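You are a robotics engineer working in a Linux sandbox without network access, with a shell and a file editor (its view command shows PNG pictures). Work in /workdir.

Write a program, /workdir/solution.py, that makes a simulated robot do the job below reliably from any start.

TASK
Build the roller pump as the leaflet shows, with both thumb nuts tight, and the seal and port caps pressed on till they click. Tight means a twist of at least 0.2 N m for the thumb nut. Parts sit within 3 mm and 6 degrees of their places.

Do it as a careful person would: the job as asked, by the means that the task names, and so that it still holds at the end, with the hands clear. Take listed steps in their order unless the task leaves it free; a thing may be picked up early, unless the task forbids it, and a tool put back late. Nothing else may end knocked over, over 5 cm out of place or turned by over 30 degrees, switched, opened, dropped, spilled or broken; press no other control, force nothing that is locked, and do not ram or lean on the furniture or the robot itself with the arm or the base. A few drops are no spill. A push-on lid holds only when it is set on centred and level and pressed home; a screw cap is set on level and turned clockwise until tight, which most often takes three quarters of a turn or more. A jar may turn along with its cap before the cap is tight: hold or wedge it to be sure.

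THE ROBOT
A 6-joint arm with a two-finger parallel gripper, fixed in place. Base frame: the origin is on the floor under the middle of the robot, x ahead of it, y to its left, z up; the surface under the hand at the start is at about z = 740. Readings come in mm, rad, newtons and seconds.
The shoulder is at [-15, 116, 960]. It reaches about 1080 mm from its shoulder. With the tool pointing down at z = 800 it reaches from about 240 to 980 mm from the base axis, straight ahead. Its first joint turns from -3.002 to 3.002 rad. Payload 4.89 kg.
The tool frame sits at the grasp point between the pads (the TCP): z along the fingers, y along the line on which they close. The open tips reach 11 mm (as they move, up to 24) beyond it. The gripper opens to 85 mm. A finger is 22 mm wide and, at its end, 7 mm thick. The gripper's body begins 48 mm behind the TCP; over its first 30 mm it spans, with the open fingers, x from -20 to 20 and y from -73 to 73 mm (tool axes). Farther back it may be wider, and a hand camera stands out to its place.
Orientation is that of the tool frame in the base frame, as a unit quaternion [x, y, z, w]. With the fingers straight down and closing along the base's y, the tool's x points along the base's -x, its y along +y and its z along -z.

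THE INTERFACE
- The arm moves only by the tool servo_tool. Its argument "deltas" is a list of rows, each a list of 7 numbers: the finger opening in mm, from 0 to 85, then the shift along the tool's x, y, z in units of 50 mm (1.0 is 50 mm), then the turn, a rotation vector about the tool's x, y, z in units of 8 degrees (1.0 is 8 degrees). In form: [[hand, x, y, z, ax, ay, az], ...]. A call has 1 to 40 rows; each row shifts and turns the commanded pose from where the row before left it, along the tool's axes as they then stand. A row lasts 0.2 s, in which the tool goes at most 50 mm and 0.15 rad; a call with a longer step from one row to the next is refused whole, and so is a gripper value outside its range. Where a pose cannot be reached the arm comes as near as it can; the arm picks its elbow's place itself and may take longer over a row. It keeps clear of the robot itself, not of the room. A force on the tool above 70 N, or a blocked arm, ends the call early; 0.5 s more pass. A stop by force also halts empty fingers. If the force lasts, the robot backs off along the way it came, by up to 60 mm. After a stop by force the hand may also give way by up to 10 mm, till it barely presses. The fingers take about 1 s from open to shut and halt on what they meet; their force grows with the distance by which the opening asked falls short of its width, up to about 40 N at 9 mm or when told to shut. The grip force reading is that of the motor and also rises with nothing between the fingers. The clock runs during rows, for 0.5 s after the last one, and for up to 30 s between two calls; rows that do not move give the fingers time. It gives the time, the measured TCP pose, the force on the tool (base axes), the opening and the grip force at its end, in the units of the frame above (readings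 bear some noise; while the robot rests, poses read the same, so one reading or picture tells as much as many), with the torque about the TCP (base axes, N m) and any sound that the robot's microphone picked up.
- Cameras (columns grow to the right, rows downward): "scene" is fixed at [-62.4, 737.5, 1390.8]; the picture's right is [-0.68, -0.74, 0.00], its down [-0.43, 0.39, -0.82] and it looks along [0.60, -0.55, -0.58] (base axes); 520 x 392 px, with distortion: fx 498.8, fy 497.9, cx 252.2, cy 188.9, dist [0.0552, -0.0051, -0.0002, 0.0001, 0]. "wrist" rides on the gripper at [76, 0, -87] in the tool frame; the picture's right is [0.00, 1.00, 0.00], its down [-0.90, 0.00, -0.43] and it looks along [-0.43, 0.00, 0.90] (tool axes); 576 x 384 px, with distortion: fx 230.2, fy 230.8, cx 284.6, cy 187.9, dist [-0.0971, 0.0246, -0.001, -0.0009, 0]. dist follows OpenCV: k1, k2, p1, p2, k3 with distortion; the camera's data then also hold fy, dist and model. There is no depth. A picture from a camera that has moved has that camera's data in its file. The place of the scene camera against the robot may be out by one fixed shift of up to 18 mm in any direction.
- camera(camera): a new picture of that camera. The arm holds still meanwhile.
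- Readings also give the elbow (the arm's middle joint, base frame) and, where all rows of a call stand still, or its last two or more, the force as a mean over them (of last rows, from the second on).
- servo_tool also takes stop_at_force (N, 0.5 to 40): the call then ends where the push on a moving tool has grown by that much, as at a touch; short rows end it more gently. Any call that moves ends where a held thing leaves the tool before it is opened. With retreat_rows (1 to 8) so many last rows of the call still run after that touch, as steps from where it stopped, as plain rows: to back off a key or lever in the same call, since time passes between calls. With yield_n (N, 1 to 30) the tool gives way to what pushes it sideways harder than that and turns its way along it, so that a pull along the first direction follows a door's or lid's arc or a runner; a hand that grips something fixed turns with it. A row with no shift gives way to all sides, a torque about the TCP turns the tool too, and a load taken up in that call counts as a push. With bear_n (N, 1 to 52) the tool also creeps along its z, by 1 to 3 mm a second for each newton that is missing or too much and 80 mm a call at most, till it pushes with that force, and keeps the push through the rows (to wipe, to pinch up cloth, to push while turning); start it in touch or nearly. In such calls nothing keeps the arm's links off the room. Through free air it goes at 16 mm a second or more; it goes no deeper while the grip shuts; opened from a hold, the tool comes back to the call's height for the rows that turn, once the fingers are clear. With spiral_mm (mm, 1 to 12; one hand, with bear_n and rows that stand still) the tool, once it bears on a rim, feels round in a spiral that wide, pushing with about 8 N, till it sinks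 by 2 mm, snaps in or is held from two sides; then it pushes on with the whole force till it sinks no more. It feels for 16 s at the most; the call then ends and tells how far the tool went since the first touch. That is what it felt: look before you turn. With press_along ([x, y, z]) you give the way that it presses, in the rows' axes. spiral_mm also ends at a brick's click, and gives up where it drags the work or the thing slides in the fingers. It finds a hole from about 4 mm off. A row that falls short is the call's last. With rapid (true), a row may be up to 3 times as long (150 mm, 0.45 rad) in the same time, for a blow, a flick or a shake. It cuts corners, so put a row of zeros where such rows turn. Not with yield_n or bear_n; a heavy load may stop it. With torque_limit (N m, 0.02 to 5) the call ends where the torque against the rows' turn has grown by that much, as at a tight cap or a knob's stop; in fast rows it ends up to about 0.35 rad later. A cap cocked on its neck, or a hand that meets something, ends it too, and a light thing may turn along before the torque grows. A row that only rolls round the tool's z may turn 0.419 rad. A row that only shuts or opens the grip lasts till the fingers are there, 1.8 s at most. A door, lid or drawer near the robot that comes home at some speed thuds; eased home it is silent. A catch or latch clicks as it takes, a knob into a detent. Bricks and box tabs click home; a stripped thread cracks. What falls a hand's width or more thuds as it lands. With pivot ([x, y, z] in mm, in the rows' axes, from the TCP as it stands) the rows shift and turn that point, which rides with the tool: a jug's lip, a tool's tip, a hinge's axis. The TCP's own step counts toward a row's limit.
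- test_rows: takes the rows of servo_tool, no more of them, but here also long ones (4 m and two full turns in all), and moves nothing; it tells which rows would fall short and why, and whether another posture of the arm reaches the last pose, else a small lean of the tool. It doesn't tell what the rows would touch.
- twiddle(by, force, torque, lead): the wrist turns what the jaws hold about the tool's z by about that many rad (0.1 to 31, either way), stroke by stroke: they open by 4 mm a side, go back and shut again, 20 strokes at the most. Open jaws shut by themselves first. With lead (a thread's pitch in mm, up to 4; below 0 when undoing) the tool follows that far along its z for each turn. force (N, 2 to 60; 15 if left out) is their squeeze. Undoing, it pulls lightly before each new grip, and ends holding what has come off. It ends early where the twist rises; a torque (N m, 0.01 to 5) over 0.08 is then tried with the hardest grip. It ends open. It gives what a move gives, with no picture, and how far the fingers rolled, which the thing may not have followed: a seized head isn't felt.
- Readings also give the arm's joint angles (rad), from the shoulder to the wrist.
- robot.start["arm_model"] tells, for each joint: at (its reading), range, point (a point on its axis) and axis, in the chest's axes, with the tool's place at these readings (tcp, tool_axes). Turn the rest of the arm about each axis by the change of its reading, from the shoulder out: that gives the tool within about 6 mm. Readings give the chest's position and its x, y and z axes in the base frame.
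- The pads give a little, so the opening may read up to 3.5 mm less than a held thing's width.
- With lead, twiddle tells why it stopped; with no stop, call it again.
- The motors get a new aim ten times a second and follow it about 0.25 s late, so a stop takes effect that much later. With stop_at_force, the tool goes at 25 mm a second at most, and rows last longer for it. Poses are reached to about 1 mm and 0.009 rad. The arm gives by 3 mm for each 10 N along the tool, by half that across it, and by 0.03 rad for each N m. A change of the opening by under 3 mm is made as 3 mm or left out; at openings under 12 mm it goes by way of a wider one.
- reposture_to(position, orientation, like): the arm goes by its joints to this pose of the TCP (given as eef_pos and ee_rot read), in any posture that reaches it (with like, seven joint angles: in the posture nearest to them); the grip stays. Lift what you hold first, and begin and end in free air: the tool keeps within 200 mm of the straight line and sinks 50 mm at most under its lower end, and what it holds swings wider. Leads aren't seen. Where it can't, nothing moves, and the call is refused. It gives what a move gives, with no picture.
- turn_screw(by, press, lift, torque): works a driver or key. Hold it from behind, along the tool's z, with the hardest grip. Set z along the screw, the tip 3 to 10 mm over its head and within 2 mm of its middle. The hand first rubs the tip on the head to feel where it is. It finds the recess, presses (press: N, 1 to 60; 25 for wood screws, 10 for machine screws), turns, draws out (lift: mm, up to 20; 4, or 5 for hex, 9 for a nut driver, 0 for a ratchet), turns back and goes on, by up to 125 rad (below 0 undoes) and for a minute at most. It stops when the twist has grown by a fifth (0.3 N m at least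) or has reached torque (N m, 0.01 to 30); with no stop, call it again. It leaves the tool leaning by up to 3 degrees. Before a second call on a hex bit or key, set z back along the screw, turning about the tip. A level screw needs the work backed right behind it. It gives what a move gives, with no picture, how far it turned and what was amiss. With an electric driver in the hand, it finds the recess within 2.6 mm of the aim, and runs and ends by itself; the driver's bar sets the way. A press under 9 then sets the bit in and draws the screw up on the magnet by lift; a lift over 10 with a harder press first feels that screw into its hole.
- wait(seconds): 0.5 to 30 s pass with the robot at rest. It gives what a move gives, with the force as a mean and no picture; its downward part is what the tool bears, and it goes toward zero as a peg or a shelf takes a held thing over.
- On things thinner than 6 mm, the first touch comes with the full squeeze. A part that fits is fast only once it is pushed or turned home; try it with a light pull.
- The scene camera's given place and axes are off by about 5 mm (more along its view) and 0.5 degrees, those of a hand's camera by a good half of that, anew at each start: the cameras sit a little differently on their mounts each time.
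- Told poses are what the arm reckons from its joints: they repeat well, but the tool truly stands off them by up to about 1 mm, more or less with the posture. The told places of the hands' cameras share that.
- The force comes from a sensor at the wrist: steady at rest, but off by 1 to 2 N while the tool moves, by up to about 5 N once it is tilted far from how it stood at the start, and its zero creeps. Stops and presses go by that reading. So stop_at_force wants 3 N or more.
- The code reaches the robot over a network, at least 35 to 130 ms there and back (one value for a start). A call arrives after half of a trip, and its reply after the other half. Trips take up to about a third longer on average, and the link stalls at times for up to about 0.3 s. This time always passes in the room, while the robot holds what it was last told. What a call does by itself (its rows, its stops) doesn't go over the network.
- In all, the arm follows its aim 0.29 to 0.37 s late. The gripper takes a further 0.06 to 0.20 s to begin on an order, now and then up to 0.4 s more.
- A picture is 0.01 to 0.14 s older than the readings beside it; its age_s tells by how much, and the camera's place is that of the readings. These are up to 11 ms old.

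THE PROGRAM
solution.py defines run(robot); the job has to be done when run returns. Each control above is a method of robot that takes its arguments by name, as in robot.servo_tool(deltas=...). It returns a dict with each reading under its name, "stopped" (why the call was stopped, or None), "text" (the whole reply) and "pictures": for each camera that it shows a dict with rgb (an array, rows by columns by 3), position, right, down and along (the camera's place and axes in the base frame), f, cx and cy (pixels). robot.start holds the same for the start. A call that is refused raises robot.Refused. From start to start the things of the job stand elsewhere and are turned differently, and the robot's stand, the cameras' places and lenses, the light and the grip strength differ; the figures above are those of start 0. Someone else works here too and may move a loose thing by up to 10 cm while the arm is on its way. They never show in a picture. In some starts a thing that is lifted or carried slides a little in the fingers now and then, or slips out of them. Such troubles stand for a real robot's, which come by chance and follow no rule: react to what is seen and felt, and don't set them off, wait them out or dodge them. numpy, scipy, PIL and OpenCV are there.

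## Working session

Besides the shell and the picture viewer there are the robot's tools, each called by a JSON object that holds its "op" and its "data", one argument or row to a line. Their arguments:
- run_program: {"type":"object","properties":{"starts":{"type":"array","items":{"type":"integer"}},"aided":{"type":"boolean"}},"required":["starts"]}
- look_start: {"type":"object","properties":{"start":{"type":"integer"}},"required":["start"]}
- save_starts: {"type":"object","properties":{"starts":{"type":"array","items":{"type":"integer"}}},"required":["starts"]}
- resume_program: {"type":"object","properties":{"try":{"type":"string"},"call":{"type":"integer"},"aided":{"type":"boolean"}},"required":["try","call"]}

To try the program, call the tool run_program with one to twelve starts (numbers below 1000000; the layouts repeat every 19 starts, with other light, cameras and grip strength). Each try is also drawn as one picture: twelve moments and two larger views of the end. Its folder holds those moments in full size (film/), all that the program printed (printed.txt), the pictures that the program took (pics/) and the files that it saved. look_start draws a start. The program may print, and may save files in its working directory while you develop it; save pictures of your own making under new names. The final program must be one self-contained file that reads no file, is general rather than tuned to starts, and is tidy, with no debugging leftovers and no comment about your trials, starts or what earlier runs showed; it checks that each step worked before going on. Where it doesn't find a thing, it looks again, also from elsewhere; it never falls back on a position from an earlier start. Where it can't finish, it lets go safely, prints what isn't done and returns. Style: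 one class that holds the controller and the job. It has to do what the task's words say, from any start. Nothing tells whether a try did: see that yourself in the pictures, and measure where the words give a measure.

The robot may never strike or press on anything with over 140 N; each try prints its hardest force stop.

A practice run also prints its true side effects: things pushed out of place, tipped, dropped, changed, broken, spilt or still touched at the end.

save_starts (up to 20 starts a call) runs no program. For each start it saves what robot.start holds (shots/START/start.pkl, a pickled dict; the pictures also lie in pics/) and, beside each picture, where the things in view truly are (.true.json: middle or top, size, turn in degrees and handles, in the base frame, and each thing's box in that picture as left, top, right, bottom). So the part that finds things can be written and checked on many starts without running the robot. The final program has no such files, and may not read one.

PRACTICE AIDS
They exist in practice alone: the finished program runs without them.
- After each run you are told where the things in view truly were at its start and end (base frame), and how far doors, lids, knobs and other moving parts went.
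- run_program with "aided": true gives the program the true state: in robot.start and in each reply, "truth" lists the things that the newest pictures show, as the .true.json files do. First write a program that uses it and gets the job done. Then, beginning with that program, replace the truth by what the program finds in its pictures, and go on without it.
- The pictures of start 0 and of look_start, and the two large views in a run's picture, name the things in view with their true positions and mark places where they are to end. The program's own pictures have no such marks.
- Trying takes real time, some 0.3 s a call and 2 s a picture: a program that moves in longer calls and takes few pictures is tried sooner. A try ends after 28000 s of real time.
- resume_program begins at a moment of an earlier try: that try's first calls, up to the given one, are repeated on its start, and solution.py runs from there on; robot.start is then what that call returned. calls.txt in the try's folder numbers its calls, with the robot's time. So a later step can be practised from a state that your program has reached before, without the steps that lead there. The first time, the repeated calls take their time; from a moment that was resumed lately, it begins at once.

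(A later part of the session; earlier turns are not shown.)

```bash
cd /workdir && cat src/a_geometry.py
```

```text
"""Builds the roller pump of the leaflet, guided by the wrist camera and the force sensor.

Lengths are in mm, angles in rad. A pose is a 4 x 4 matrix. A thing is a kind (its shape and
colour) with a pose, whose origin lies in the middle of its foot.
"""
import re
from functools import lru_cache
from itertools import chain, islice, product
from types import SimpleNamespace as Record

import cv2
import numpy as np
from scipy.spatial.transform import Rotation

TURN = 2 * np.pi
UP = np.array([0.0, 0.0, 1.0])


# ---------------------------------------------------------------- poses

def shifted(x=0.0, y=0.0, z=0.0):
    pose = np.eye(4)
    pose[:3, 3] = x, y, z
    return pose


def turned(x=0.0, y=0.0, z=0.0):
    pose = np.eye(4)
    pose[:3, :3] = cv2.Rodrigues(np.array([x, y, z], float))[0]
    return pose


def inverse(pose):
    return np.linalg.inv(pose)


def carry(pose, points):
    return np.asarray(points) @ pose[:3, :3].T + pose[:3, 3]


def rotation_of(pose):
    return Rotation.from_matrix(pose[:3, :3]).as_rotvec()


def yaw_of(pose):
    return np.arctan2(pose[1, 0], pose[0, 0])


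def wrapped(angle, period=TURN):
    return (angle + period / 2) % period - period / 2


def pose_of(reading):
    pose = shifted(*reading["eef_pos"])
    pose[:3, :3] = Rotation.from_quat(reading["ee_rot"]).as_matrix()
    return pose


def length(vectors):
    return np.linalg.norm(vectors, axis=-1)


def apart(first, second):
    """Level distance between two poses."""
    return length(first[:2, 3] - second[:2, 3])


DOWN = turned(y=np.pi)


# ---------------------------------------------------------------- shapes

def box(long, wide, low, high, x=0.0, y=0.0):
    """A solid: its middle, its half sizes and whether it is round."""
    return [x, y, (low + high) / 2, long / 2, wide / 2, (high - low) / 2, 0]


def rod(radius, low, high, x=0.0, y=0.0):
    return [x, y, (low + high) / 2, radius, radius, (high - low) / 2, 1]


def line(start, end):
    """An edge: rows of a point and the direction of the edge there."""
    start, span = np.array(start, float), np.subtract(end, start)
    count = int(np.clip(length(span) / 2, 3, 30))
    points = start + span * (np.arange(count)[:, None] + 0.5) / count
    return np.hstack([points, np.tile(span / length(span), (count, 1))])


def arc(radius, z, x=0.0, y=0.0, middle=0.0, span=TURN):
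    count = int(np.clip(radius * span / 1.6, 5, 48))
    angle = middle + span * ((np.arange(count) + 0.5) / count - 0.5)
    cos, sin = np.cos(angle), np.sin(angle)
    return np.c_[x + radius * cos, y + radius * sin, z + 0 * cos, -sin, cos, 0 * cos]


def oblong(long, wide, z):
    corners = [(x * long / 2, y * wide / 2, z) for x, y in ((1, 1), (-1, 1), (-1, -1), (1, -1))]
    return np.vstack([line(corners[i - 1], corners[i]) for i in range(4)])


def star(z):
    """The outline of the rotor's five pockets and five arms."""
    fifth = np.vstack([arc(6.3, z, x=14, middle=np.pi, span=np.pi),
                       line((14, 6.3, z), (18.9, 6.3, z)), line((14, -6.3, z), (18.9, -6.3, z)),
                       arc(19.9, z, middle=TURN / 10, span=0.6)])
    turns = [turned(z=TURN * i / 5) for i in range(5)]
    return np.vstack([np.hstack([carry(t, fifth[:, :3]), carry(t, fifth[:, 3:])]) for t in turns])


def solid_distance(solids, points):
    """Signed distance from each point to the nearest of the solids."""
    offset = np.abs(points[:, None] - solids[:, :3])
    beyond = offset - solids[:, 3:6]
    is_round = solids[:, 6] > 0
    beyond[:, is_round, 0] = length(offset[:, is_round, :2]) - solids[is_round, 3]
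    beyond[:, is_round, 1] = -np.inf
    return (length(np.maximum(beyond, 0)) + np.minimum(beyond.max(2), 0)).min(1)


def solid_between(solids, points, eye, margin):
    """Whether one of the solids, grown by the margin, lies between each point and the eye."""
    start, ray = points[:, None] - solids[:, :3], (eye - points)[:, None] + 1e-9
    half = solids[:, 3:6] + margin
    near, far = (-half - start) / ray, (half - start) / ray
    enter, leave = np.minimum(near, far).max(2).clip(0), np.maximum(near, far).min(2).clip(None, 1)
    closest = -(start[..., :2] * ray[..., :2]).sum(2) / (ray[..., :2] ** 2).sum(2)
    closest = np.minimum(np.maximum(closest, enter), leave)
    inside = length(start[..., :2] + closest[..., None] * ray[..., :2]) < half[:, 0]
    return ((enter < leave) & (inside | (solids[:, 6] == 0))).any(1)


def skin(solids, spacing):
    """Points all over the surfaces of the solids."""
    parts = []
    for solid in solids:
        axes = [np.linspace(-1, 1, int(2 * half / spacing) + 2) for half in solid[3:6]]
        cube = np.stack(np.meshgrid(*axes), -1).reshape(-1, 3)
        cube = cube[np.abs(cube).max(1) == 1]
        if solid[6]:
            cube[:, :2] *= (np.abs(cube[:, :2]).max(1) / (length(cube[:, :2]) + 1e-9))[:, None]
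        parts.append(solid[:3] + cube * solid[3:6])
    return np.vstack(parts)


def distance(things, points, within=25):
    """Signed distance from each point to the nearest of the things, as far as it is within so much."""
    result, low, high = np.full(len(points), 99.0), points.min(0), points.max(0)
    for thing in things:
        origin, radius = thing.pose[:3, 3], thing.kind.reach + within
        if length(origin.clip(low, high) - origin) < radius:
            near = length(points - origin) < radius
            local = carry(inverse(thing.pose), points[near])
            result[near] = np.minimum(result[near], solid_distance(thing.kind.solids, local))
    return result


# ---------------------------------------------------------------- the things of the job

def kind(name, solids, edges=(), face=None, colour=None, fold=0, tops=(), count=1, grip=None,
         rests=("upright",), underside=None):
    """face: height of the face by whose edges it is found. fold: order of its symmetry, 0 if it
    is round. tops: (height, length, width) of the faces on which other things can stand.
    grip: its width between the pads and the heights for the finger tips, the best first.
    underside: the edges that show from below, where they are others."""
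    solids = np.array(solids, float)
    spots = skin(solids[:1] - [0, 0, 0, 0.5, 0.5, 0.5, 0], max(3.0, solids[0, 3:6].max() / 8))
    return Record(name=name, solids=solids, edges=np.vstack(edges or [np.zeros((0, 6))]), face=face,
                  colour=colour, fold=fold, tops=tops, count=count, grip=grip, rests=rests, spots=spots, underside=underside,
                  height=(solids[:, 2] + solids[:, 5]).max(),
                  reach=length(np.abs(solids[:, :3]) + solids[:, 3:6]).max())


STUDS = ((44, 0), (-44, 0))
DOWELS = ((33, -19), (-33, -19))
PORTS = ((84, 0), (-84, 0))
BODY_TOP, STUD_TOP, PORT_TOP, TRAY_POCKET = 38.0, 96.0, 60.4, 8.0
ROLLS = ("upright", "lying")
TUMBLES = ("upright", "lying", "inverted")


def plate(name, thick, colour, holes, tips, boss=(), rests=TUMBLES):
    edges = np.vstack([oblong(109.5, 54.3, thick), *holes, *(arc(4.6, thick, *at) for at in STUDS + DOWELS)])
    return kind(name, [box(110, 55, 0, thick), *boss], [edges], thick, colour, fold=1, tops=[(thick, 110, 55)],
                grip=(55, tips), rests=rests, underside=edges[edges[:, 2] == thick] * [1, 1, 0, 1, 1, 1])


BODY = kind("pump body",
            [box(204, 64, 8, BODY_TOP), box(250, 96, 0, 8),
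             *(rod(3.8, BODY_TOP, STUD_TOP, *at) for at in STUDS),
             *(rod(12, BODY_TOP, 45, *at) for at in PORTS),
             *(rod(7, 45, PORT_TOP, *at) for at in PORTS),
             *(rod(7.5, 8, 13, x, y) for x in (-114, 114) for y in (-37, 37))],
            [oblong(203.75, 63.55, BODY_TOP), arc(10.6, BODY_TOP),
             *(arc(4.46, BODY_TOP, *at) for at in DOWELS),
             *(arc(3.06, STUD_TOP, *at) for at in STUDS),
             *(arc(5.85, PORT_TOP, *at) for at in PORTS)],
            BODY_TOP, "blue", fold=1, tops=[(8, 250, 96), (BODY_TOP, 204, 64)])
TRAY = kind("parts board", [box(220, 148, 0, 20)], [oblong(220, 148, 20)], 20, "white", fold=2,
            tops=[(20, 220, 148)])
STAND = kind("plate rest", [box(230, 72, 0, 6), *(box(7.4, 43, 6, 14, x) for x in (-92, -42, 28, 72))],
             [oblong(230, 72, 6)], 6, "white", fold=2, tops=[(14, 230, 72), (6, 230, 72)])
LEAFLET = kind("leaflet", [box(425, 4, 0, 300), box(425, 260, 0, 300, y=134)],
               [line((-212, 0, 0), (212, 0, 0)), *(line((x, 0, 0), (x, 0, 150)) for x in (-212, 212))],
               0, "white", fold=1, rests=("leaning",))
DOWEL = kind("dowel", [rod(4, 0, 50)], [arc(3.3, 50), arc(3.3, 0)], 50, "grey", count=2,
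             grip=(8, (33, 37)), rests=ROLLS)
BUSHING = kind("bushing", [rod(10, 0, 14)], [arc(r, z) for r in (9.6, 6.3) for z in (0, 14)], 14,
               "bronze", grip=(20, (6, 8)), rests=ROLLS)
WEAR_PLATE = plate("wear plate", 4, "brass", [arc(6.9, 4)], (-0.5, 0.3), rests=("upright",))
CAM_RING = plate("cam ring", 24, "red", [arc(22.7, 24, x=2)], (10, 15))
ROTOR = kind("rotor", [rod(19.9, 16, 40), rod(6, 40, 84), rod(6, 0, 16)],
             [star(40), star(16), arc(5.2, 84), arc(5.2, 0)], 40, "dark", fold=5,
             grip=(12, (62, 68)), rests=ROLLS)
ROLLER = kind("roller", [rod(6, 0, 24)], [arc(5.3, 24), arc(5.3, 0)], 24, "grey", count=5,
              grip=(12, (13, 16)), rests=ROLLS)
COVER = plate("cover", 12, "grey", [arc(7.5, 12), arc(16, 15.3)], (3, 6), [rod(16, 12, 15.5)])
WASHER = kind("washer", [rod(11, 0, 4)], [arc(r, z) for r in (11, 4.4) for z in (0, 4)], 4, "dark",
              count=2, grip=(22, (-1.5, 0.3)))
NUT = kind("thumb nut", [rod(13.4, 5, 15), rod(8, 0, 5)],
           [arc(13.3, 15), arc(4.3, 15), arc(13.3, 5), arc(8, 0), arc(4.3, 0)], 15, "brass", count=2,
           grip=(27, (6, 9)), rests=TUMBLES)
SEAL = kind("seal", [rod(12.8, 0, 13)], [arc(r, z) for r in (12.65, 5.8) for z in (0, 12.5)], 12.5,
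            "green", grip=(26, (5, 7)), rests=ROLLS)
CAP = kind("port cap", [rod(10, 0, 18)], [arc(9.9, 18), arc(9.9, 0), arc(7.5, 0)], 18, "yellow", count=2,
           grip=(20, (8, 11)), rests=TUMBLES)
PARTS = (CAM_RING, COVER, WEAR_PLATE, ROTOR, NUT, SEAL, CAP, BUSHING, WASHER, DOWEL, ROLLER)


def rest_pose(shape, rest):
    """The pose in which the kind rests on a level face at the origin."""
    if rest == "lying":
        middle = shape.solids[0]
        return shifted(-middle[2], 0, middle[3] * (0.95 if shape is ROTOR else 1)) @ turned(y=TURN / 4)
    if rest == "inverted":
        return shifted(z=shape.height) @ DOWN
    return turned(x=-0.5) if rest == "leaning" else np.eye(4)


def ways_to_rest(shape, hold):
    """The rests in which the tool can put the kind down, if it has this pose in the kind's frame."""
    roll = turned(z=-np.arctan2(hold[1, 2], hold[0, 2]) * (len(shape.rests) > 1))
    poses = [(rest, rest_pose(shape, rest) @ roll) for rest in shape.rests]
    return [(rest, pose) for rest, pose in poses if (pose @ hold)[2, 2] < -0.55]


def middle_of(thing):
    return carry(thing.pose, thing.kind.solids[0, :3])


def points_of(thing):
    return carry(thing.pose, skin(thing.kind.solids, 5))


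# ---------------------------------------------------------------- the hand and the arm

CAMERA_AT, CAMERA_AXIS = np.array([76.0, 0.0, -87.0]), np.array([-0.43, 0.0, 0.90])
UPPER_ARM, FOREARM, WRIST_SIDE, WRIST_LINK, WRIST_TO_TCP = 425.0, 392.0, 134.0, 100.0, 242.0


def tip_reach(opening):
    """How far the finger tips stand out beyond the TCP."""
    return float(np.interp(opening, [20, 27, 40, 55, 70, 85], [24.4, 24.2, 22.6, 20.2, 16.5, 11.0]))


def tips_at(point, yaw, lean, offset, opening):
    """The tool's pose with the finger tips at the point, which lies this far toward the camera from their
    middle. The fingers close across the yaw and point down, leaning ahead along it."""
    return shifted(*point) @ turned(z=yaw) @ turned(y=-lean) @ DOWN @ shifted(-offset, 0, -tip_reach(opening))


def pinch(face, width, closing, lean, station, bite):
    """The tool's pose with the pads on both sides of a face (its points), so deep beyond its near edge.
    The station runs from -1 to 1 along the face."""
    across = np.cross(closing, -UP) / length(np.cross(closing, -UP))
    tool = shifted(*face.mean(0))
    tool[:3, :3] = np.array([across, closing, np.cross(across, closing)]).T
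    tool = tool @ turned(y=lean)
    x, _, z = carry(inverse(tool), face).T
    aside = station * max(5, x.max())
    return tool @ shifted(aside, 0, z[np.abs(x - aside) < 9].min() + bite - tip_reach(width))


def faces_of(thing):
    """Where two pads can hold the thing: the points midway between them, their gap and the ways they close."""
    x, y, z = thing.pose[:3, :3].T
    for solid in thing.kind.solids[1:] if thing.kind is ROTOR else thing.kind.solids[:1]:
        level = np.arctan2(x[2], -y[2])
        round_about = [np.cos(angle) * x + np.sin(angle) * y for angle in level + np.arange(6) * TURN / 12]
        for flat, closings in (([3, 4], round_about), ([5], [z])) if solid[6] else (([4], [y]),):
            middle = solid * [column not in flat for column in range(7)]
            yield (carry(thing.pose, skin([middle], 2)), 2 * solid[flat[0]],
                   [side * closing for closing in closings for side in (1, -1) if abs(closing[2]) < 0.6])


def squared_up(thing, tool):
    """The thing's pose in the tool's frame once the pads have centred it and laid it flat against them."""
    offset = inverse(tool) @ thing.pose
    axis = offset[:3, 1 if thing.kind.fold == 1 else 2]
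    square = axis * ([0, 1, 0] if abs(axis[1]) > 0.7 else [1, 0, 1])
    pivot = shifted(*carry(offset, thing.kind.height / 2 * UP))
    return shifted(y=-pivot[1, 3]) @ pivot @ turned(*np.cross(axis, square)) @ inverse(pivot) @ offset


def hand_solids(opening):
    """Two pads, two finger backs, two linkages, then what lies behind the fingers."""
    tip, half = tip_reach(opening), opening / 2
    layers = ((22, 0, 7, tip - 37, tip), (22, 7, 12, tip - 40, tip - 11), (36, 3, 32, -50, tip - 39))
    fingers = [box(long, outer - inner, low, high, y=side * (half + (inner + outer) / 2))
               for long, inner, outer, low, high in layers for side in (-1, 1)]
    return np.array(fingers + [box(40, 124 + opening / 3.5, -80, -48), rod(44, -190, -80),
                               box(34, 50, -135, -70, x=-54), box(56, 44, -112, -72, x=67)], float)


@lru_cache
def hand_kind(opening):
    solids = hand_solids(opening)
    shape = kind("hand", solids[:7])
    shape.points = np.vstack([skin(solids[:4], 4), skin(solids[4:6], 7), skin(solids[6:], 14)])
    return shape


def posture(shoulder, pose):
    """How the arm stands to reach the pose: its first and last joints, its stretch and its links."""
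    wrist = pose[:3, 3] - WRIST_TO_TCP * pose[:3, 2] - shoulder
    pan = np.arctan2(wrist[1], wrist[0]) - np.arcsin(min(1.0, WRIST_SIDE / length(wrist[:2])))
    side = np.array([-np.sin(pan), np.cos(pan), 0.0])
    link = np.cross(pose[:3, 2], side)
    link /= length(link)
    unrolled = pose.copy()
    unrolled[:3, 0], unrolled[:3, 1] = -link, np.cross(link, pose[:3, 2])
    bend = wrist - WRIST_LINK * link
    end = bend - WRIST_SIDE * side
    span = length(end)
    along = (UPPER_ARM ** 2 - FOREARM ** 2 + span ** 2) / (2 * span)
    across = np.sqrt(max(UPPER_ARM ** 2 - along ** 2, 0.0))
    elbow = (along * end + across * np.cross(end, side)) / span
    roll = np.arctan2(*(pose[:3, 0] @ unrolled[:3, 1::-1]))
    return Record(pan=pan, roll=roll, unrolled=unrolled, span=span,
                  reachable=230 < span < UPPER_ARM + FOREARM - 10 and abs(roll) < 2.95,
                  links=shoulder + np.linspace([wrist, bend, end], [bend, end, elbow], 6).reshape(-1, 3))


def between(shoulder, start, goal, shares):
    """Poses on the straight way from start to goal, on which the last joint turns evenly."""
    first, last = posture(shoulder, start).roll, posture(shoulder, goal).roll
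    poses = []
    for share in shares:
        pose = start + share * (goal - start)
        pose[:3, 2] /= length(pose[:3, 2])
        poses.append(posture(shoulder, pose).unrolled @ turned(z=first + share * (last - first)))
    return poses
```

```bash
cd /workdir && cat src/b_vision.py
```

```text
# ---------------------------------------------------------------- pictures

SURE, LIKELY, FAINT = 0.62, 0.41, 0.27  # shares of a thing's edges that show in the pictures
ODDS = {"inverted": 0.95, "askew": 0.9}  # rests that need more proof than the others
VIVID = 2  # tints bear less grain than brightness, so their edges count for so much more
TINTS = {  # ranges of log(red / green), log(green / blue) and log(green), each against the table's
    "blue": ((-1, -0.03), (-1, -0.1), (-2, 1)), "white": ((-0.2, 0.25), (-0.25, 0.2), (0.15, 2)),
    "grey": ((-0.25, 0.25), (-0.3, 0.22), (-2, 2)), "dark": ((-0.2, 0.2), (-0.2, 0.2), (-4, 0.2)),
    "red": ((0.45, 2), (-0.3, 0.4), (-3, 1)), "green": ((-2, -0.12), (-0.1, 1), (-2, 1)),
    "bronze": ((0.14, 0.8), (0.12, 0.8), (-2, 1)), "brass": ((-0.05, 0.45), (0.1, 1.2), (-2, 2)),
    "yellow": ((-0.05, 0.4), (0.4, 2.5), (-0.6, 2))}


def make_view(picture, tool, opening, mount):
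    """A wrist picture with the camera's pose, corrected by the pose of its mount."""
    left, _, right = np.linalg.svd(np.array([picture[axis] for axis in ("right", "down", "along")]).T)
    told = shifted(*picture["position"])
    told[:3, :3] = left @ right
    rgb = cv2.GaussianBlur(np.asarray(picture["rgb"], np.float32), (0, 0), 0.6)
    grey = rgb.mean(2, keepdims=True)
    return Record(told=told, pose=told @ mount, image=rgb, vivid=grey + VIVID * (rgb - grey),
                  size=np.array(rgb.shape[1::-1]), focus=np.array([picture["f"], picture["fy"]]),
                  centre=np.array([picture["cx"], picture["cy"]]), dist=picture["dist"],
                  hand=Record(kind=hand_kind(round(opening)), pose=tool), free=None)


def project(view, points):
    """Pixels of the points; those out of the lens's field land far outside the picture."""
    local = carry(inverse(view.pose), points)
    x, y = (local[..., i] / np.maximum(local[..., 2], 1e-3) for i in (0, 1))
    k1, k2, p1, p2, k3 = view.dist
    r2 = x * x + y * y
    bulge = np.where(r2 < 4, 1 + r2 * (k1 + r2 * (k2 + r2 * k3)), 9)
    x, y = (x * bulge + 2 * p1 * x * y + p2 * (r2 + 2 * x * x),
            y * bulge + 2 * p2 * x * y + p1 * (r2 + 2 * y * y))
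    return (np.stack([x, y], -1) * view.focus + view.centre).clip(-1e4, 1e4)


def sample(image, pixels):
    return cv2.remap(image, pixels.astype(np.float32), None, cv2.INTER_LINEAR)


def visible(view, points, things, own=None):
    """Which points the view shows, hidden neither by the hand nor by the things."""
    pixels, eye = project(view, points), view.pose[:3, 3]
    seen = ((pixels > 4) & (pixels < view.size - 5)).all(1)
    for thing in [view.hand, *things]:
        back = inverse(thing.pose)
        if seen.any() and (thing is view.hand or
                           length(thing.pose[:3, 3] - points[seen]).min() < thing.kind.reach + 120):
            seen[seen] = ~solid_between(thing.kind.solids, carry(back, points[seen]), carry(back, eye),
                                        -1.0 if thing is own else 0.5 if thing is view.hand else -0.6)
    return seen


def free_pixels(view):
    """A picture that is 1 where the hand doesn't hide the scene."""
    if view.free is None:
        view.free = np.zeros(view.size[::-1], np.float32)
        view.free[3:-3, 3:-3] = 1
        for solid in view.hand.kind.solids:
            corners = project(view, carry(view.hand.pose, skin([solid], 20)))
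            hull = cv2.convexHull(corners[(np.abs(corners) < 1200).all(1)].astype(np.int32))
            cv2.fillConvexPoly(view.free, hull, 0)
        view.free = cv2.erode(view.free, np.ones((7, 7)))
    return view.free


def outline(thing, eye):
    """Points and directions of the thing's edges, with the flanks of its rods as the eye sees them.

    The flanks of a lying steel rod mirror the table; what shows is the band that mirrors the room."""
    local, up = carry(inverse(thing.pose), eye), thing.pose[2, :3]
    edges = [thing.kind.edges if local[2] > 0 or thing.kind.underside is None else thing.kind.underside]
    for x, y, z, radius, _, half, is_round in thing.kind.solids:
        sight = complex(local[0] - x, local[1] - y)
        steel = radius <= 6 and thing.kind is not BODY
        if is_round and (steel or not thing.kind.fold) and half > 3 and abs(sight) > 2 * radius:
            middle, spread = np.angle(sight), np.arccos(radius / abs(sight))
            if steel and abs(up[2]) < 0.6:
                middle, spread = np.angle(sight / abs(sight) + complex(*up[:2]) / length(up[:2])), 0.75
            for angle in (middle - spread, middle + spread):
                at = x + radius * np.cos(angle), y + radius * np.sin(angle)
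                edges.append(line((*at, z - half + 1), (*at, z + half - 1)))
    edges = np.vstack(edges)
    return carry(thing.pose, edges[:, :3]), edges[:, 3:] @ thing.pose[:3, :3].T


def match_edges(view, thing, others, reach):
    """Looks across each visible edge of the thing, as far as reach pixels, for an edge in the picture.

    Gives the points, the pixels by which each is off, the edge's strength from 0 to 1, how the
    pixel moves with the point, and how much of the edge each point stands for."""
    points, directions = outline(thing, view.pose[:3, 3])
    seen = visible(view, points, [thing, *others], thing)
    if not seen.any():
        return np.zeros((0, 9))
    points, pixels = points[seen], project(view, points[seen])
    along = project(view, points + 0.1 * directions[seen]) - pixels
    scale = length(along) * 10
    along /= length(along)[:, None] + 1e-9
    across = along[:, ::-1] * [1, -1]
    steps = np.arange(-reach - 1, reach + 1.01, 0.25)
    track = pixels[:, None] + steps[:, None] * across[:, None]
    before, profile, after = (sample(view.vivid, track + k * along[:, None]) for k in (-0.8, 0, 0.8))
    profile = (before + profile + after) / 3
    slope = length(profile[:, 4:] - profile[:, :-4])
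    askew = length(after - before)[:, 2:-2] / 1.6
    steps = steps[2:-2]
    peaks = slope * (slope >= np.roll(slope, 1, 1)) * (slope >= np.roll(slope, -1, 1)) * (askew < 0.7 * slope)
    peaks[:, :2] = peaks[:, -2:] = 0
    best = (np.sqrt(peaks) * np.exp(-0.5 * (steps / reach) ** 2)).argmax(1).clip(2, len(steps) - 3)
    rows = np.arange(len(points))
    low, top, high = (slope[rows, best + k] for k in (-2, 0, 2))
    off = steps[best] + 0.5 * np.clip(0.5 * (low - high) / np.minimum(low - 2 * top + high, -1e-6), -1, 1)
    pull = np.stack([((project(view, points + 0.1 * axis) - pixels) * across).sum(1) * 10
                     for axis in np.eye(3)], 1)
    return np.c_[points, off, np.clip((peaks[rows, best] - 3) / 9, 0, 1), pull, scale]


def fit(views, thing, others, slack, frame=None, reaches=(4, 2.5, 1.5), mount_slack=None):
    """Moves the thing till its edges lie on those in the pictures; gives the share that then do.

    slack says how far it may be off: three shifts and three turns, in the frame (by default the
    thing's place with the base's axes). With mount_slack the camera's mount is fitted too."""
    if not views:
        return 0.0
    frame = shifted(*thing.pose[:3, 3]) if frame is None else frame
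    slack = np.r_[slack, [0] * 6 if mount_slack is None else mount_slack] + 1e-6
    moved = np.zeros(12)
    for reach in reaches:
        matches = [match_edges(view, thing, others, reach) for view in views]
        levers = []
        for view, match in zip(views, matches):
            for pose, sign in ((frame, 1), (view.pose, -1)):
                pull = sign * match[:, 5:8] @ pose[:3, :3]
                levers.append(np.hstack([pull, np.cross(carry(inverse(pose), match[:, :3]), pull)]))
        levers = np.hstack([np.vstack(levers[::2]), np.vstack(levers[1::2])])
        matches = np.vstack(matches)
        off, strength = matches[:, 3], matches[:, 4]
        if len(off) < 8:
            return 0.0
        step = np.zeros(12)
        for _ in range(6):
            weight = strength / (1 + ((off - levers @ step) / (0.3 * reach)) ** 2)
            step = np.linalg.solve(levers.T @ (weight[:, None] * levers) + np.diag(slack ** -2.0),
                                   levers.T @ (weight * off) - moved / slack ** 2)
        moved += step
        thing.pose = frame @ shifted(*step[:3]) @ turned(*step[3:6]) @ inverse(frame) @ thing.pose
        if mount_slack is not None:
            for view in views:
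                view.pose = view.pose @ shifted(*step[6:9]) @ turned(*step[9:])
    hits = strength * (np.abs(off - levers @ step) < 1.0)
    normals = matches[:, 5:7] / (length(matches[:, 5:7]) + 1e-9)[:, None] * np.sqrt(matches[:, 8:])
    shown, expected = normals.T @ (hits[:, None] * normals), normals.T @ normals + np.eye(2)
    return np.sqrt(max(np.linalg.det(shown), 0) / np.linalg.det(expected))


def colours(views, points, things, own=None):
    """The colours that the views show at the points."""
    found = [np.zeros((0, 3))]
    for view in views:
        seen = visible(view, points, things, own)
        if seen.any():
            found.append(sample(view.image, project(view, points[seen])[None])[0])
    return np.vstack(found)


def has_colour(views, thing, others, table_colour, spots=None):
    """Whether the thing, or these spots of it, have its kind's tint against the table, glare aside."""
    spots = carry(thing.pose, thing.kind.spots if spots is None else spots)
    found = colours(views, spots, [thing, *others], thing)
    if (found.max(1) < 245).sum() > 0.15 * len(found):
        found = found[found.max(1) < 245]
    if len(found) < 5:
        return False
    red, green, blue = np.log((found + 4) / (table_colour + 4)).T
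    tint = np.median([red - green, green - blue, green], axis=1)
    return all(low < value < high for value, (low, high) in zip(tint, TINTS[thing.kind.colour]))


def end_contrast(views, thing):
    """How plainly the sheen along a lying rod stops at both its ends, unlike that of some longer edge."""
    radius, long = thing.kind.solids[0, 3], thing.kind.height
    axis = thing.pose[:3, 2]
    across = np.linspace(-0.7, 0.7, 7)[:, None] * np.cross(UP, axis) + 0.6 * UP
    points = thing.pose[:3, 3] + radius * across + np.array([-4, 3, long - 3, long + 4])[:, None, None] * axis
    contrasts = []
    for view in views:
        if visible(view, points.reshape(-1, 3), []).all():
            shades = sample(view.image, project(view, points)).mean(2)
            contrasts.append(np.abs(shades[[1, 2]] - shades[[0, 3]]).max(1))
    return np.mean(contrasts, 0).min() if contrasts else 35.0


def edge_field(views, low, shape, cell, z):
    """The direction of the edges on which the views agree in a level plane, as doubled angles."""
    total, weights = np.zeros(shape, np.complex64), np.zeros(shape, np.float32)
    for view in views:
        eye = view.pose[:3, 3]
        height = eye[2] - z
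        centre = eye[:2] + 0.5 * height * view.pose[:2, 2]
        first, last = (np.clip((centre + k * 1.3 * height - low) / cell, 0, shape).astype(int) for k in (-1, 1))
        if (last - first < 8).any():
            continue
        x, y = np.meshgrid(*(low[i] + cell * np.arange(first[i], last[i]) for i in (0, 1)), indexing="ij")
        pixels = project(view, np.stack([x, y, z + 0 * x], -1))
        flat = cv2.GaussianBlur(sample(view.vivid, pixels), (0, 0), 0.5)
        slope = (cv2.Sobel(flat, -1, 0, 1) + 1j * cv2.Sobel(flat, -1, 1, 0)) / 8
        direction = (slope ** 2).sum(2) / ((np.abs(slope) ** 2).sum(2) + 3.5 ** 2)
        weight = sample(free_pixels(view), pixels) * (
            1e4 / ((x - eye[0]) ** 2 + (y - eye[1]) ** 2 + height ** 2)) ** 3
        window = np.s_[first[0]:last[0], first[1]:last[1]]
        total[window] += weight * direction
        weights[window] += weight
    return total / (weights + 1e-6)


def scan(views, shape, rest, centre, half, floor):
    """Poses, the likeliest first, in which the kind may rest on a level face."""
    resting = rest_pose(shape, rest)
    level = {"lying": resting[2, 3] + 3, "inverted": shape.height}.get(rest, shape.face)
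    points, directions = outline(Record(kind=shape, pose=resting), 1e4 * UP)
    near = (np.abs(points[:, 2] - level) < (4.5 if rest == "lying" else 1)) & (length(directions[:, :2]) > 0.6)
    points, directions = points[near, :2] @ [1, 1j], directions[near, :2] @ [1, 1j]
    radius = np.abs(points).max()
    cell = 1.0 if radius < 25 else 1.5 if radius < 70 else 2.5
    margin = int(radius / cell) + 3
    low = centre - half - margin * cell
    size = tuple(2 * (np.asarray(half) / cell + margin).astype(int) + 1)
    field = edge_field(views, low, size, cell, floor + level)
    padded = [cv2.getOptimalDFTSize(n) for n in size]
    spectrum = cv2.dft(np.pad(np.dstack([field.real, field.imag]),
                              [(0, padded[0] - size[0]), (0, padded[1] - size[1]), (0, 0)]))
    fold = shape.fold if rest != "lying" else 1 if shape.fold else 2
    first, span = (-2.3, 1.5) if rest == "leaning" else (0.0, TURN / fold if fold else 0.0)
    yaws = first + np.linspace(0, span, int(span * radius / cell / 2) + 1, False)
    inner = np.s_[margin:size[0] - margin, margin:size[1] - margin]
    best, best_yaw = np.zeros(field[inner].shape), np.zeros(field[inner].shape)
    for yaw in yaws:
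        at, doubled = points * np.exp(1j * yaw) / cell, -np.exp(2j * (np.angle(directions) + yaw))
        pattern = np.zeros((*padded, 2), np.float32)
        np.add.at(pattern, (np.rint(at.real).astype(int), np.rint(at.imag).astype(int)),
                  np.c_[doubled.real, doubled.imag] / len(at))
        score = cv2.idft(cv2.mulSpectrums(spectrum, cv2.dft(pattern), 0, conjB=True),
                         flags=cv2.DFT_SCALE)[inner][..., 0]
        best_yaw[score > best] = yaw
        best = np.maximum(best, score)
    window = np.ones((2 * int(3 + radius / cell / 4) + 1,) * 2)
    rows, columns = np.nonzero((best > 0.25) & (best >= cv2.dilate(best, window)))
    order = np.argsort(-best[rows, columns])[:200]
    return [shifted(*(low + cell * np.array([i + margin, j + margin])), floor)
            @ turned(z=best_yaw[i, j]) @ resting for i, j in zip(rows[order], columns[order])]


def best_views(views, thing, others, count):
    """Of the views nearest to the thing, so many that show it well."""
    spots, middle = carry(thing.pose, thing.kind.spots), middle_of(thing)
    views = sorted(views, key=lambda view: length(view.pose[:3, 3] - middle))[:7]
    shown = [visible(view, spots, others).mean() for view in views]
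    return [view for view, share in zip(views, shown) if share > max(0.1, 0.5 * max(shown))][:count]


def judge(views, thing, others, table_colour, slack=2.0):
    """Fits a resting thing to the views that show it best; gives how sure it is that it is there."""
    loose = thing.rest == "askew" and len(views) > 1
    views = best_views(views, thing, others, 3 + loose)
    if len(views) < 1 + 2 * loose:
        return 0.0
    slacks = [slack, slack, slack * loose, 0.05 * slack * loose, 0.05 * slack * loose, 0.1]
    share = fit(views, thing, others, slacks, shifted(*middle_of(thing)),
                (2.5, 1.5, 1.5) if slack < 3 else (6, 4, 2.5, 1.5) if slack < 5 else (12, 9, 6, 4, 2.5, 1.5))
    if thing.kind in (ROLLER, DOWEL) and abs(thing.pose[2, 2]) < 0.6:
        share *= min(1.0, 0.4 + end_contrast(views, thing) / 100)
    return share * ODDS.get(thing.rest, 1.0) * has_colour(views, thing, others, table_colour)


def floors(shape, things, table):
    """The level faces on which the kind may rest: the table, then the tops of the things."""
    yield None, table, None
    for thing in things:
        for height, *size in thing.kind.tops if thing.pose[2, 2] > 0.99 else ():
            yield thing, thing.pose[2, 3] + height, np.array(size) / 2
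        if thing.kind is TRAY and shape is DOWEL:
            yield thing, thing.pose[2, 3] + TRAY_POCKET, np.array([100, 64])


def overlap(thing, others):
    """How deep the thing and the others would reach into each other."""
    return -distance(others, carry(thing.pose, np.vstack([thing.kind.spots, thing.kind.solids[:, :3]]))).min()


def distinct(found):
    """The surest of the finds, without those that take up the same room."""
    best = []
    for thing in sorted(found, key=lambda thing: -thing.share):
        if thing.share > FAINT and overlap(thing, best) < 0.5:
            best.append(thing)
    return best


def likely_rests(shape):
    """A plate doesn't come to stand on its end by itself."""
    return [rest for rest in shape.rests if not (shape.tops and rest == "lying")]


def detect(views, shape, wanted, known, region, table, table_colour):
    """What may be things of a kind in the region (its corners), clear of the known ones; the surest first.
    The search ends when as many as wanted are sure, but for kinds that look much alike upside down."""
    found, enough = [], np.inf if "inverted" in shape.rests else wanted
    for rest, (support, z, size) in product(likely_rests(shape), list(floors(shape, known, table))):
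        low, high = region
        if support is not None:
            extent = np.abs(support.pose[:2, :2]) @ size
            low, high = np.maximum(low, support.pose[:2, 3] - extent), np.minimum(high, support.pose[:2, 3] + extent)
        if (high <= low).any() or sum(thing.share > SURE for thing in found) >= enough:
            continue
        in_pocket = support is not None and support.kind is TRAY and z < support.pose[2, 3] + TRAY.height - 1
        others = [thing for thing in known if not (in_pocket and thing is support)]
        tries = wanted + 8
        for pose in scan(views, shape, rest, (low + high) / 2, (high - low) / 2, z):
            thing = Record(kind=shape, pose=pose, rest=rest, share=0.0)
            on_it = support is None or (np.abs(carry(inverse(support.pose), middle_of(thing))[:2]) < size).all()
            if tries and on_it and overlap(thing, others) < 1.5:
                tries -= 1
                thing.share = judge(views, thing, known, table_colour)
                found.append(thing)
    return distinct(found)


def is_supported(thing, others, table, play):
    """Whether the thing touches something without sinking into it, give or take the play."""
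    points = points_of(thing)
    gaps = np.minimum(distance(others, points), points[:, 2] - table)
    return gaps.min() < play and np.percentile(gaps, 25) > -play and points[:, 2].min() > table - play


def detect_askew(views, shape, known, region, table, table_colour, places):
    """What may be things of a kind that lean on others, hang from them or stick in one of these places."""
    low, high = region
    seeds, found = [(place, "upright") for place in places], []
    for rest, level in product(likely_rests(shape), range(3, 110, 10)):
        poses = scan(views, shape, rest, (low + high) / 2, (high - low) / 2, table + level)
        seeds += islice(((pose, rest) for pose in poses if
                         is_supported(Record(kind=shape, pose=pose), known, table, 4 + shape.reach / 4)), 3)
    for seed, rest in seeds:
        frame = shifted(*carry(seed, shape.solids[0, :3]))
        frame = frame @ turned(z=np.arctan2(*seed[1::-1, 2 if rest == "lying" else 0]))
        for tilt in ((0, 0), (0, 0.4), (0, -0.4), (0.4, 0), (-0.4, 0))[:3 if rest == "lying" else 5]:
            thing = Record(kind=shape, rest="askew", pose=frame @ turned(*tilt) @ inverse(frame) @ seed)
            if judge(views, thing, known, table_colour, slack=5) > FAINT:
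                thing.share = judge(views, thing, known, table_colour, slack=3)
                if is_supported(thing, known, table, 3) or any(apart(thing.pose, place) < 8 for place in places):
                    found.append(thing)
    return distinct(found)
```

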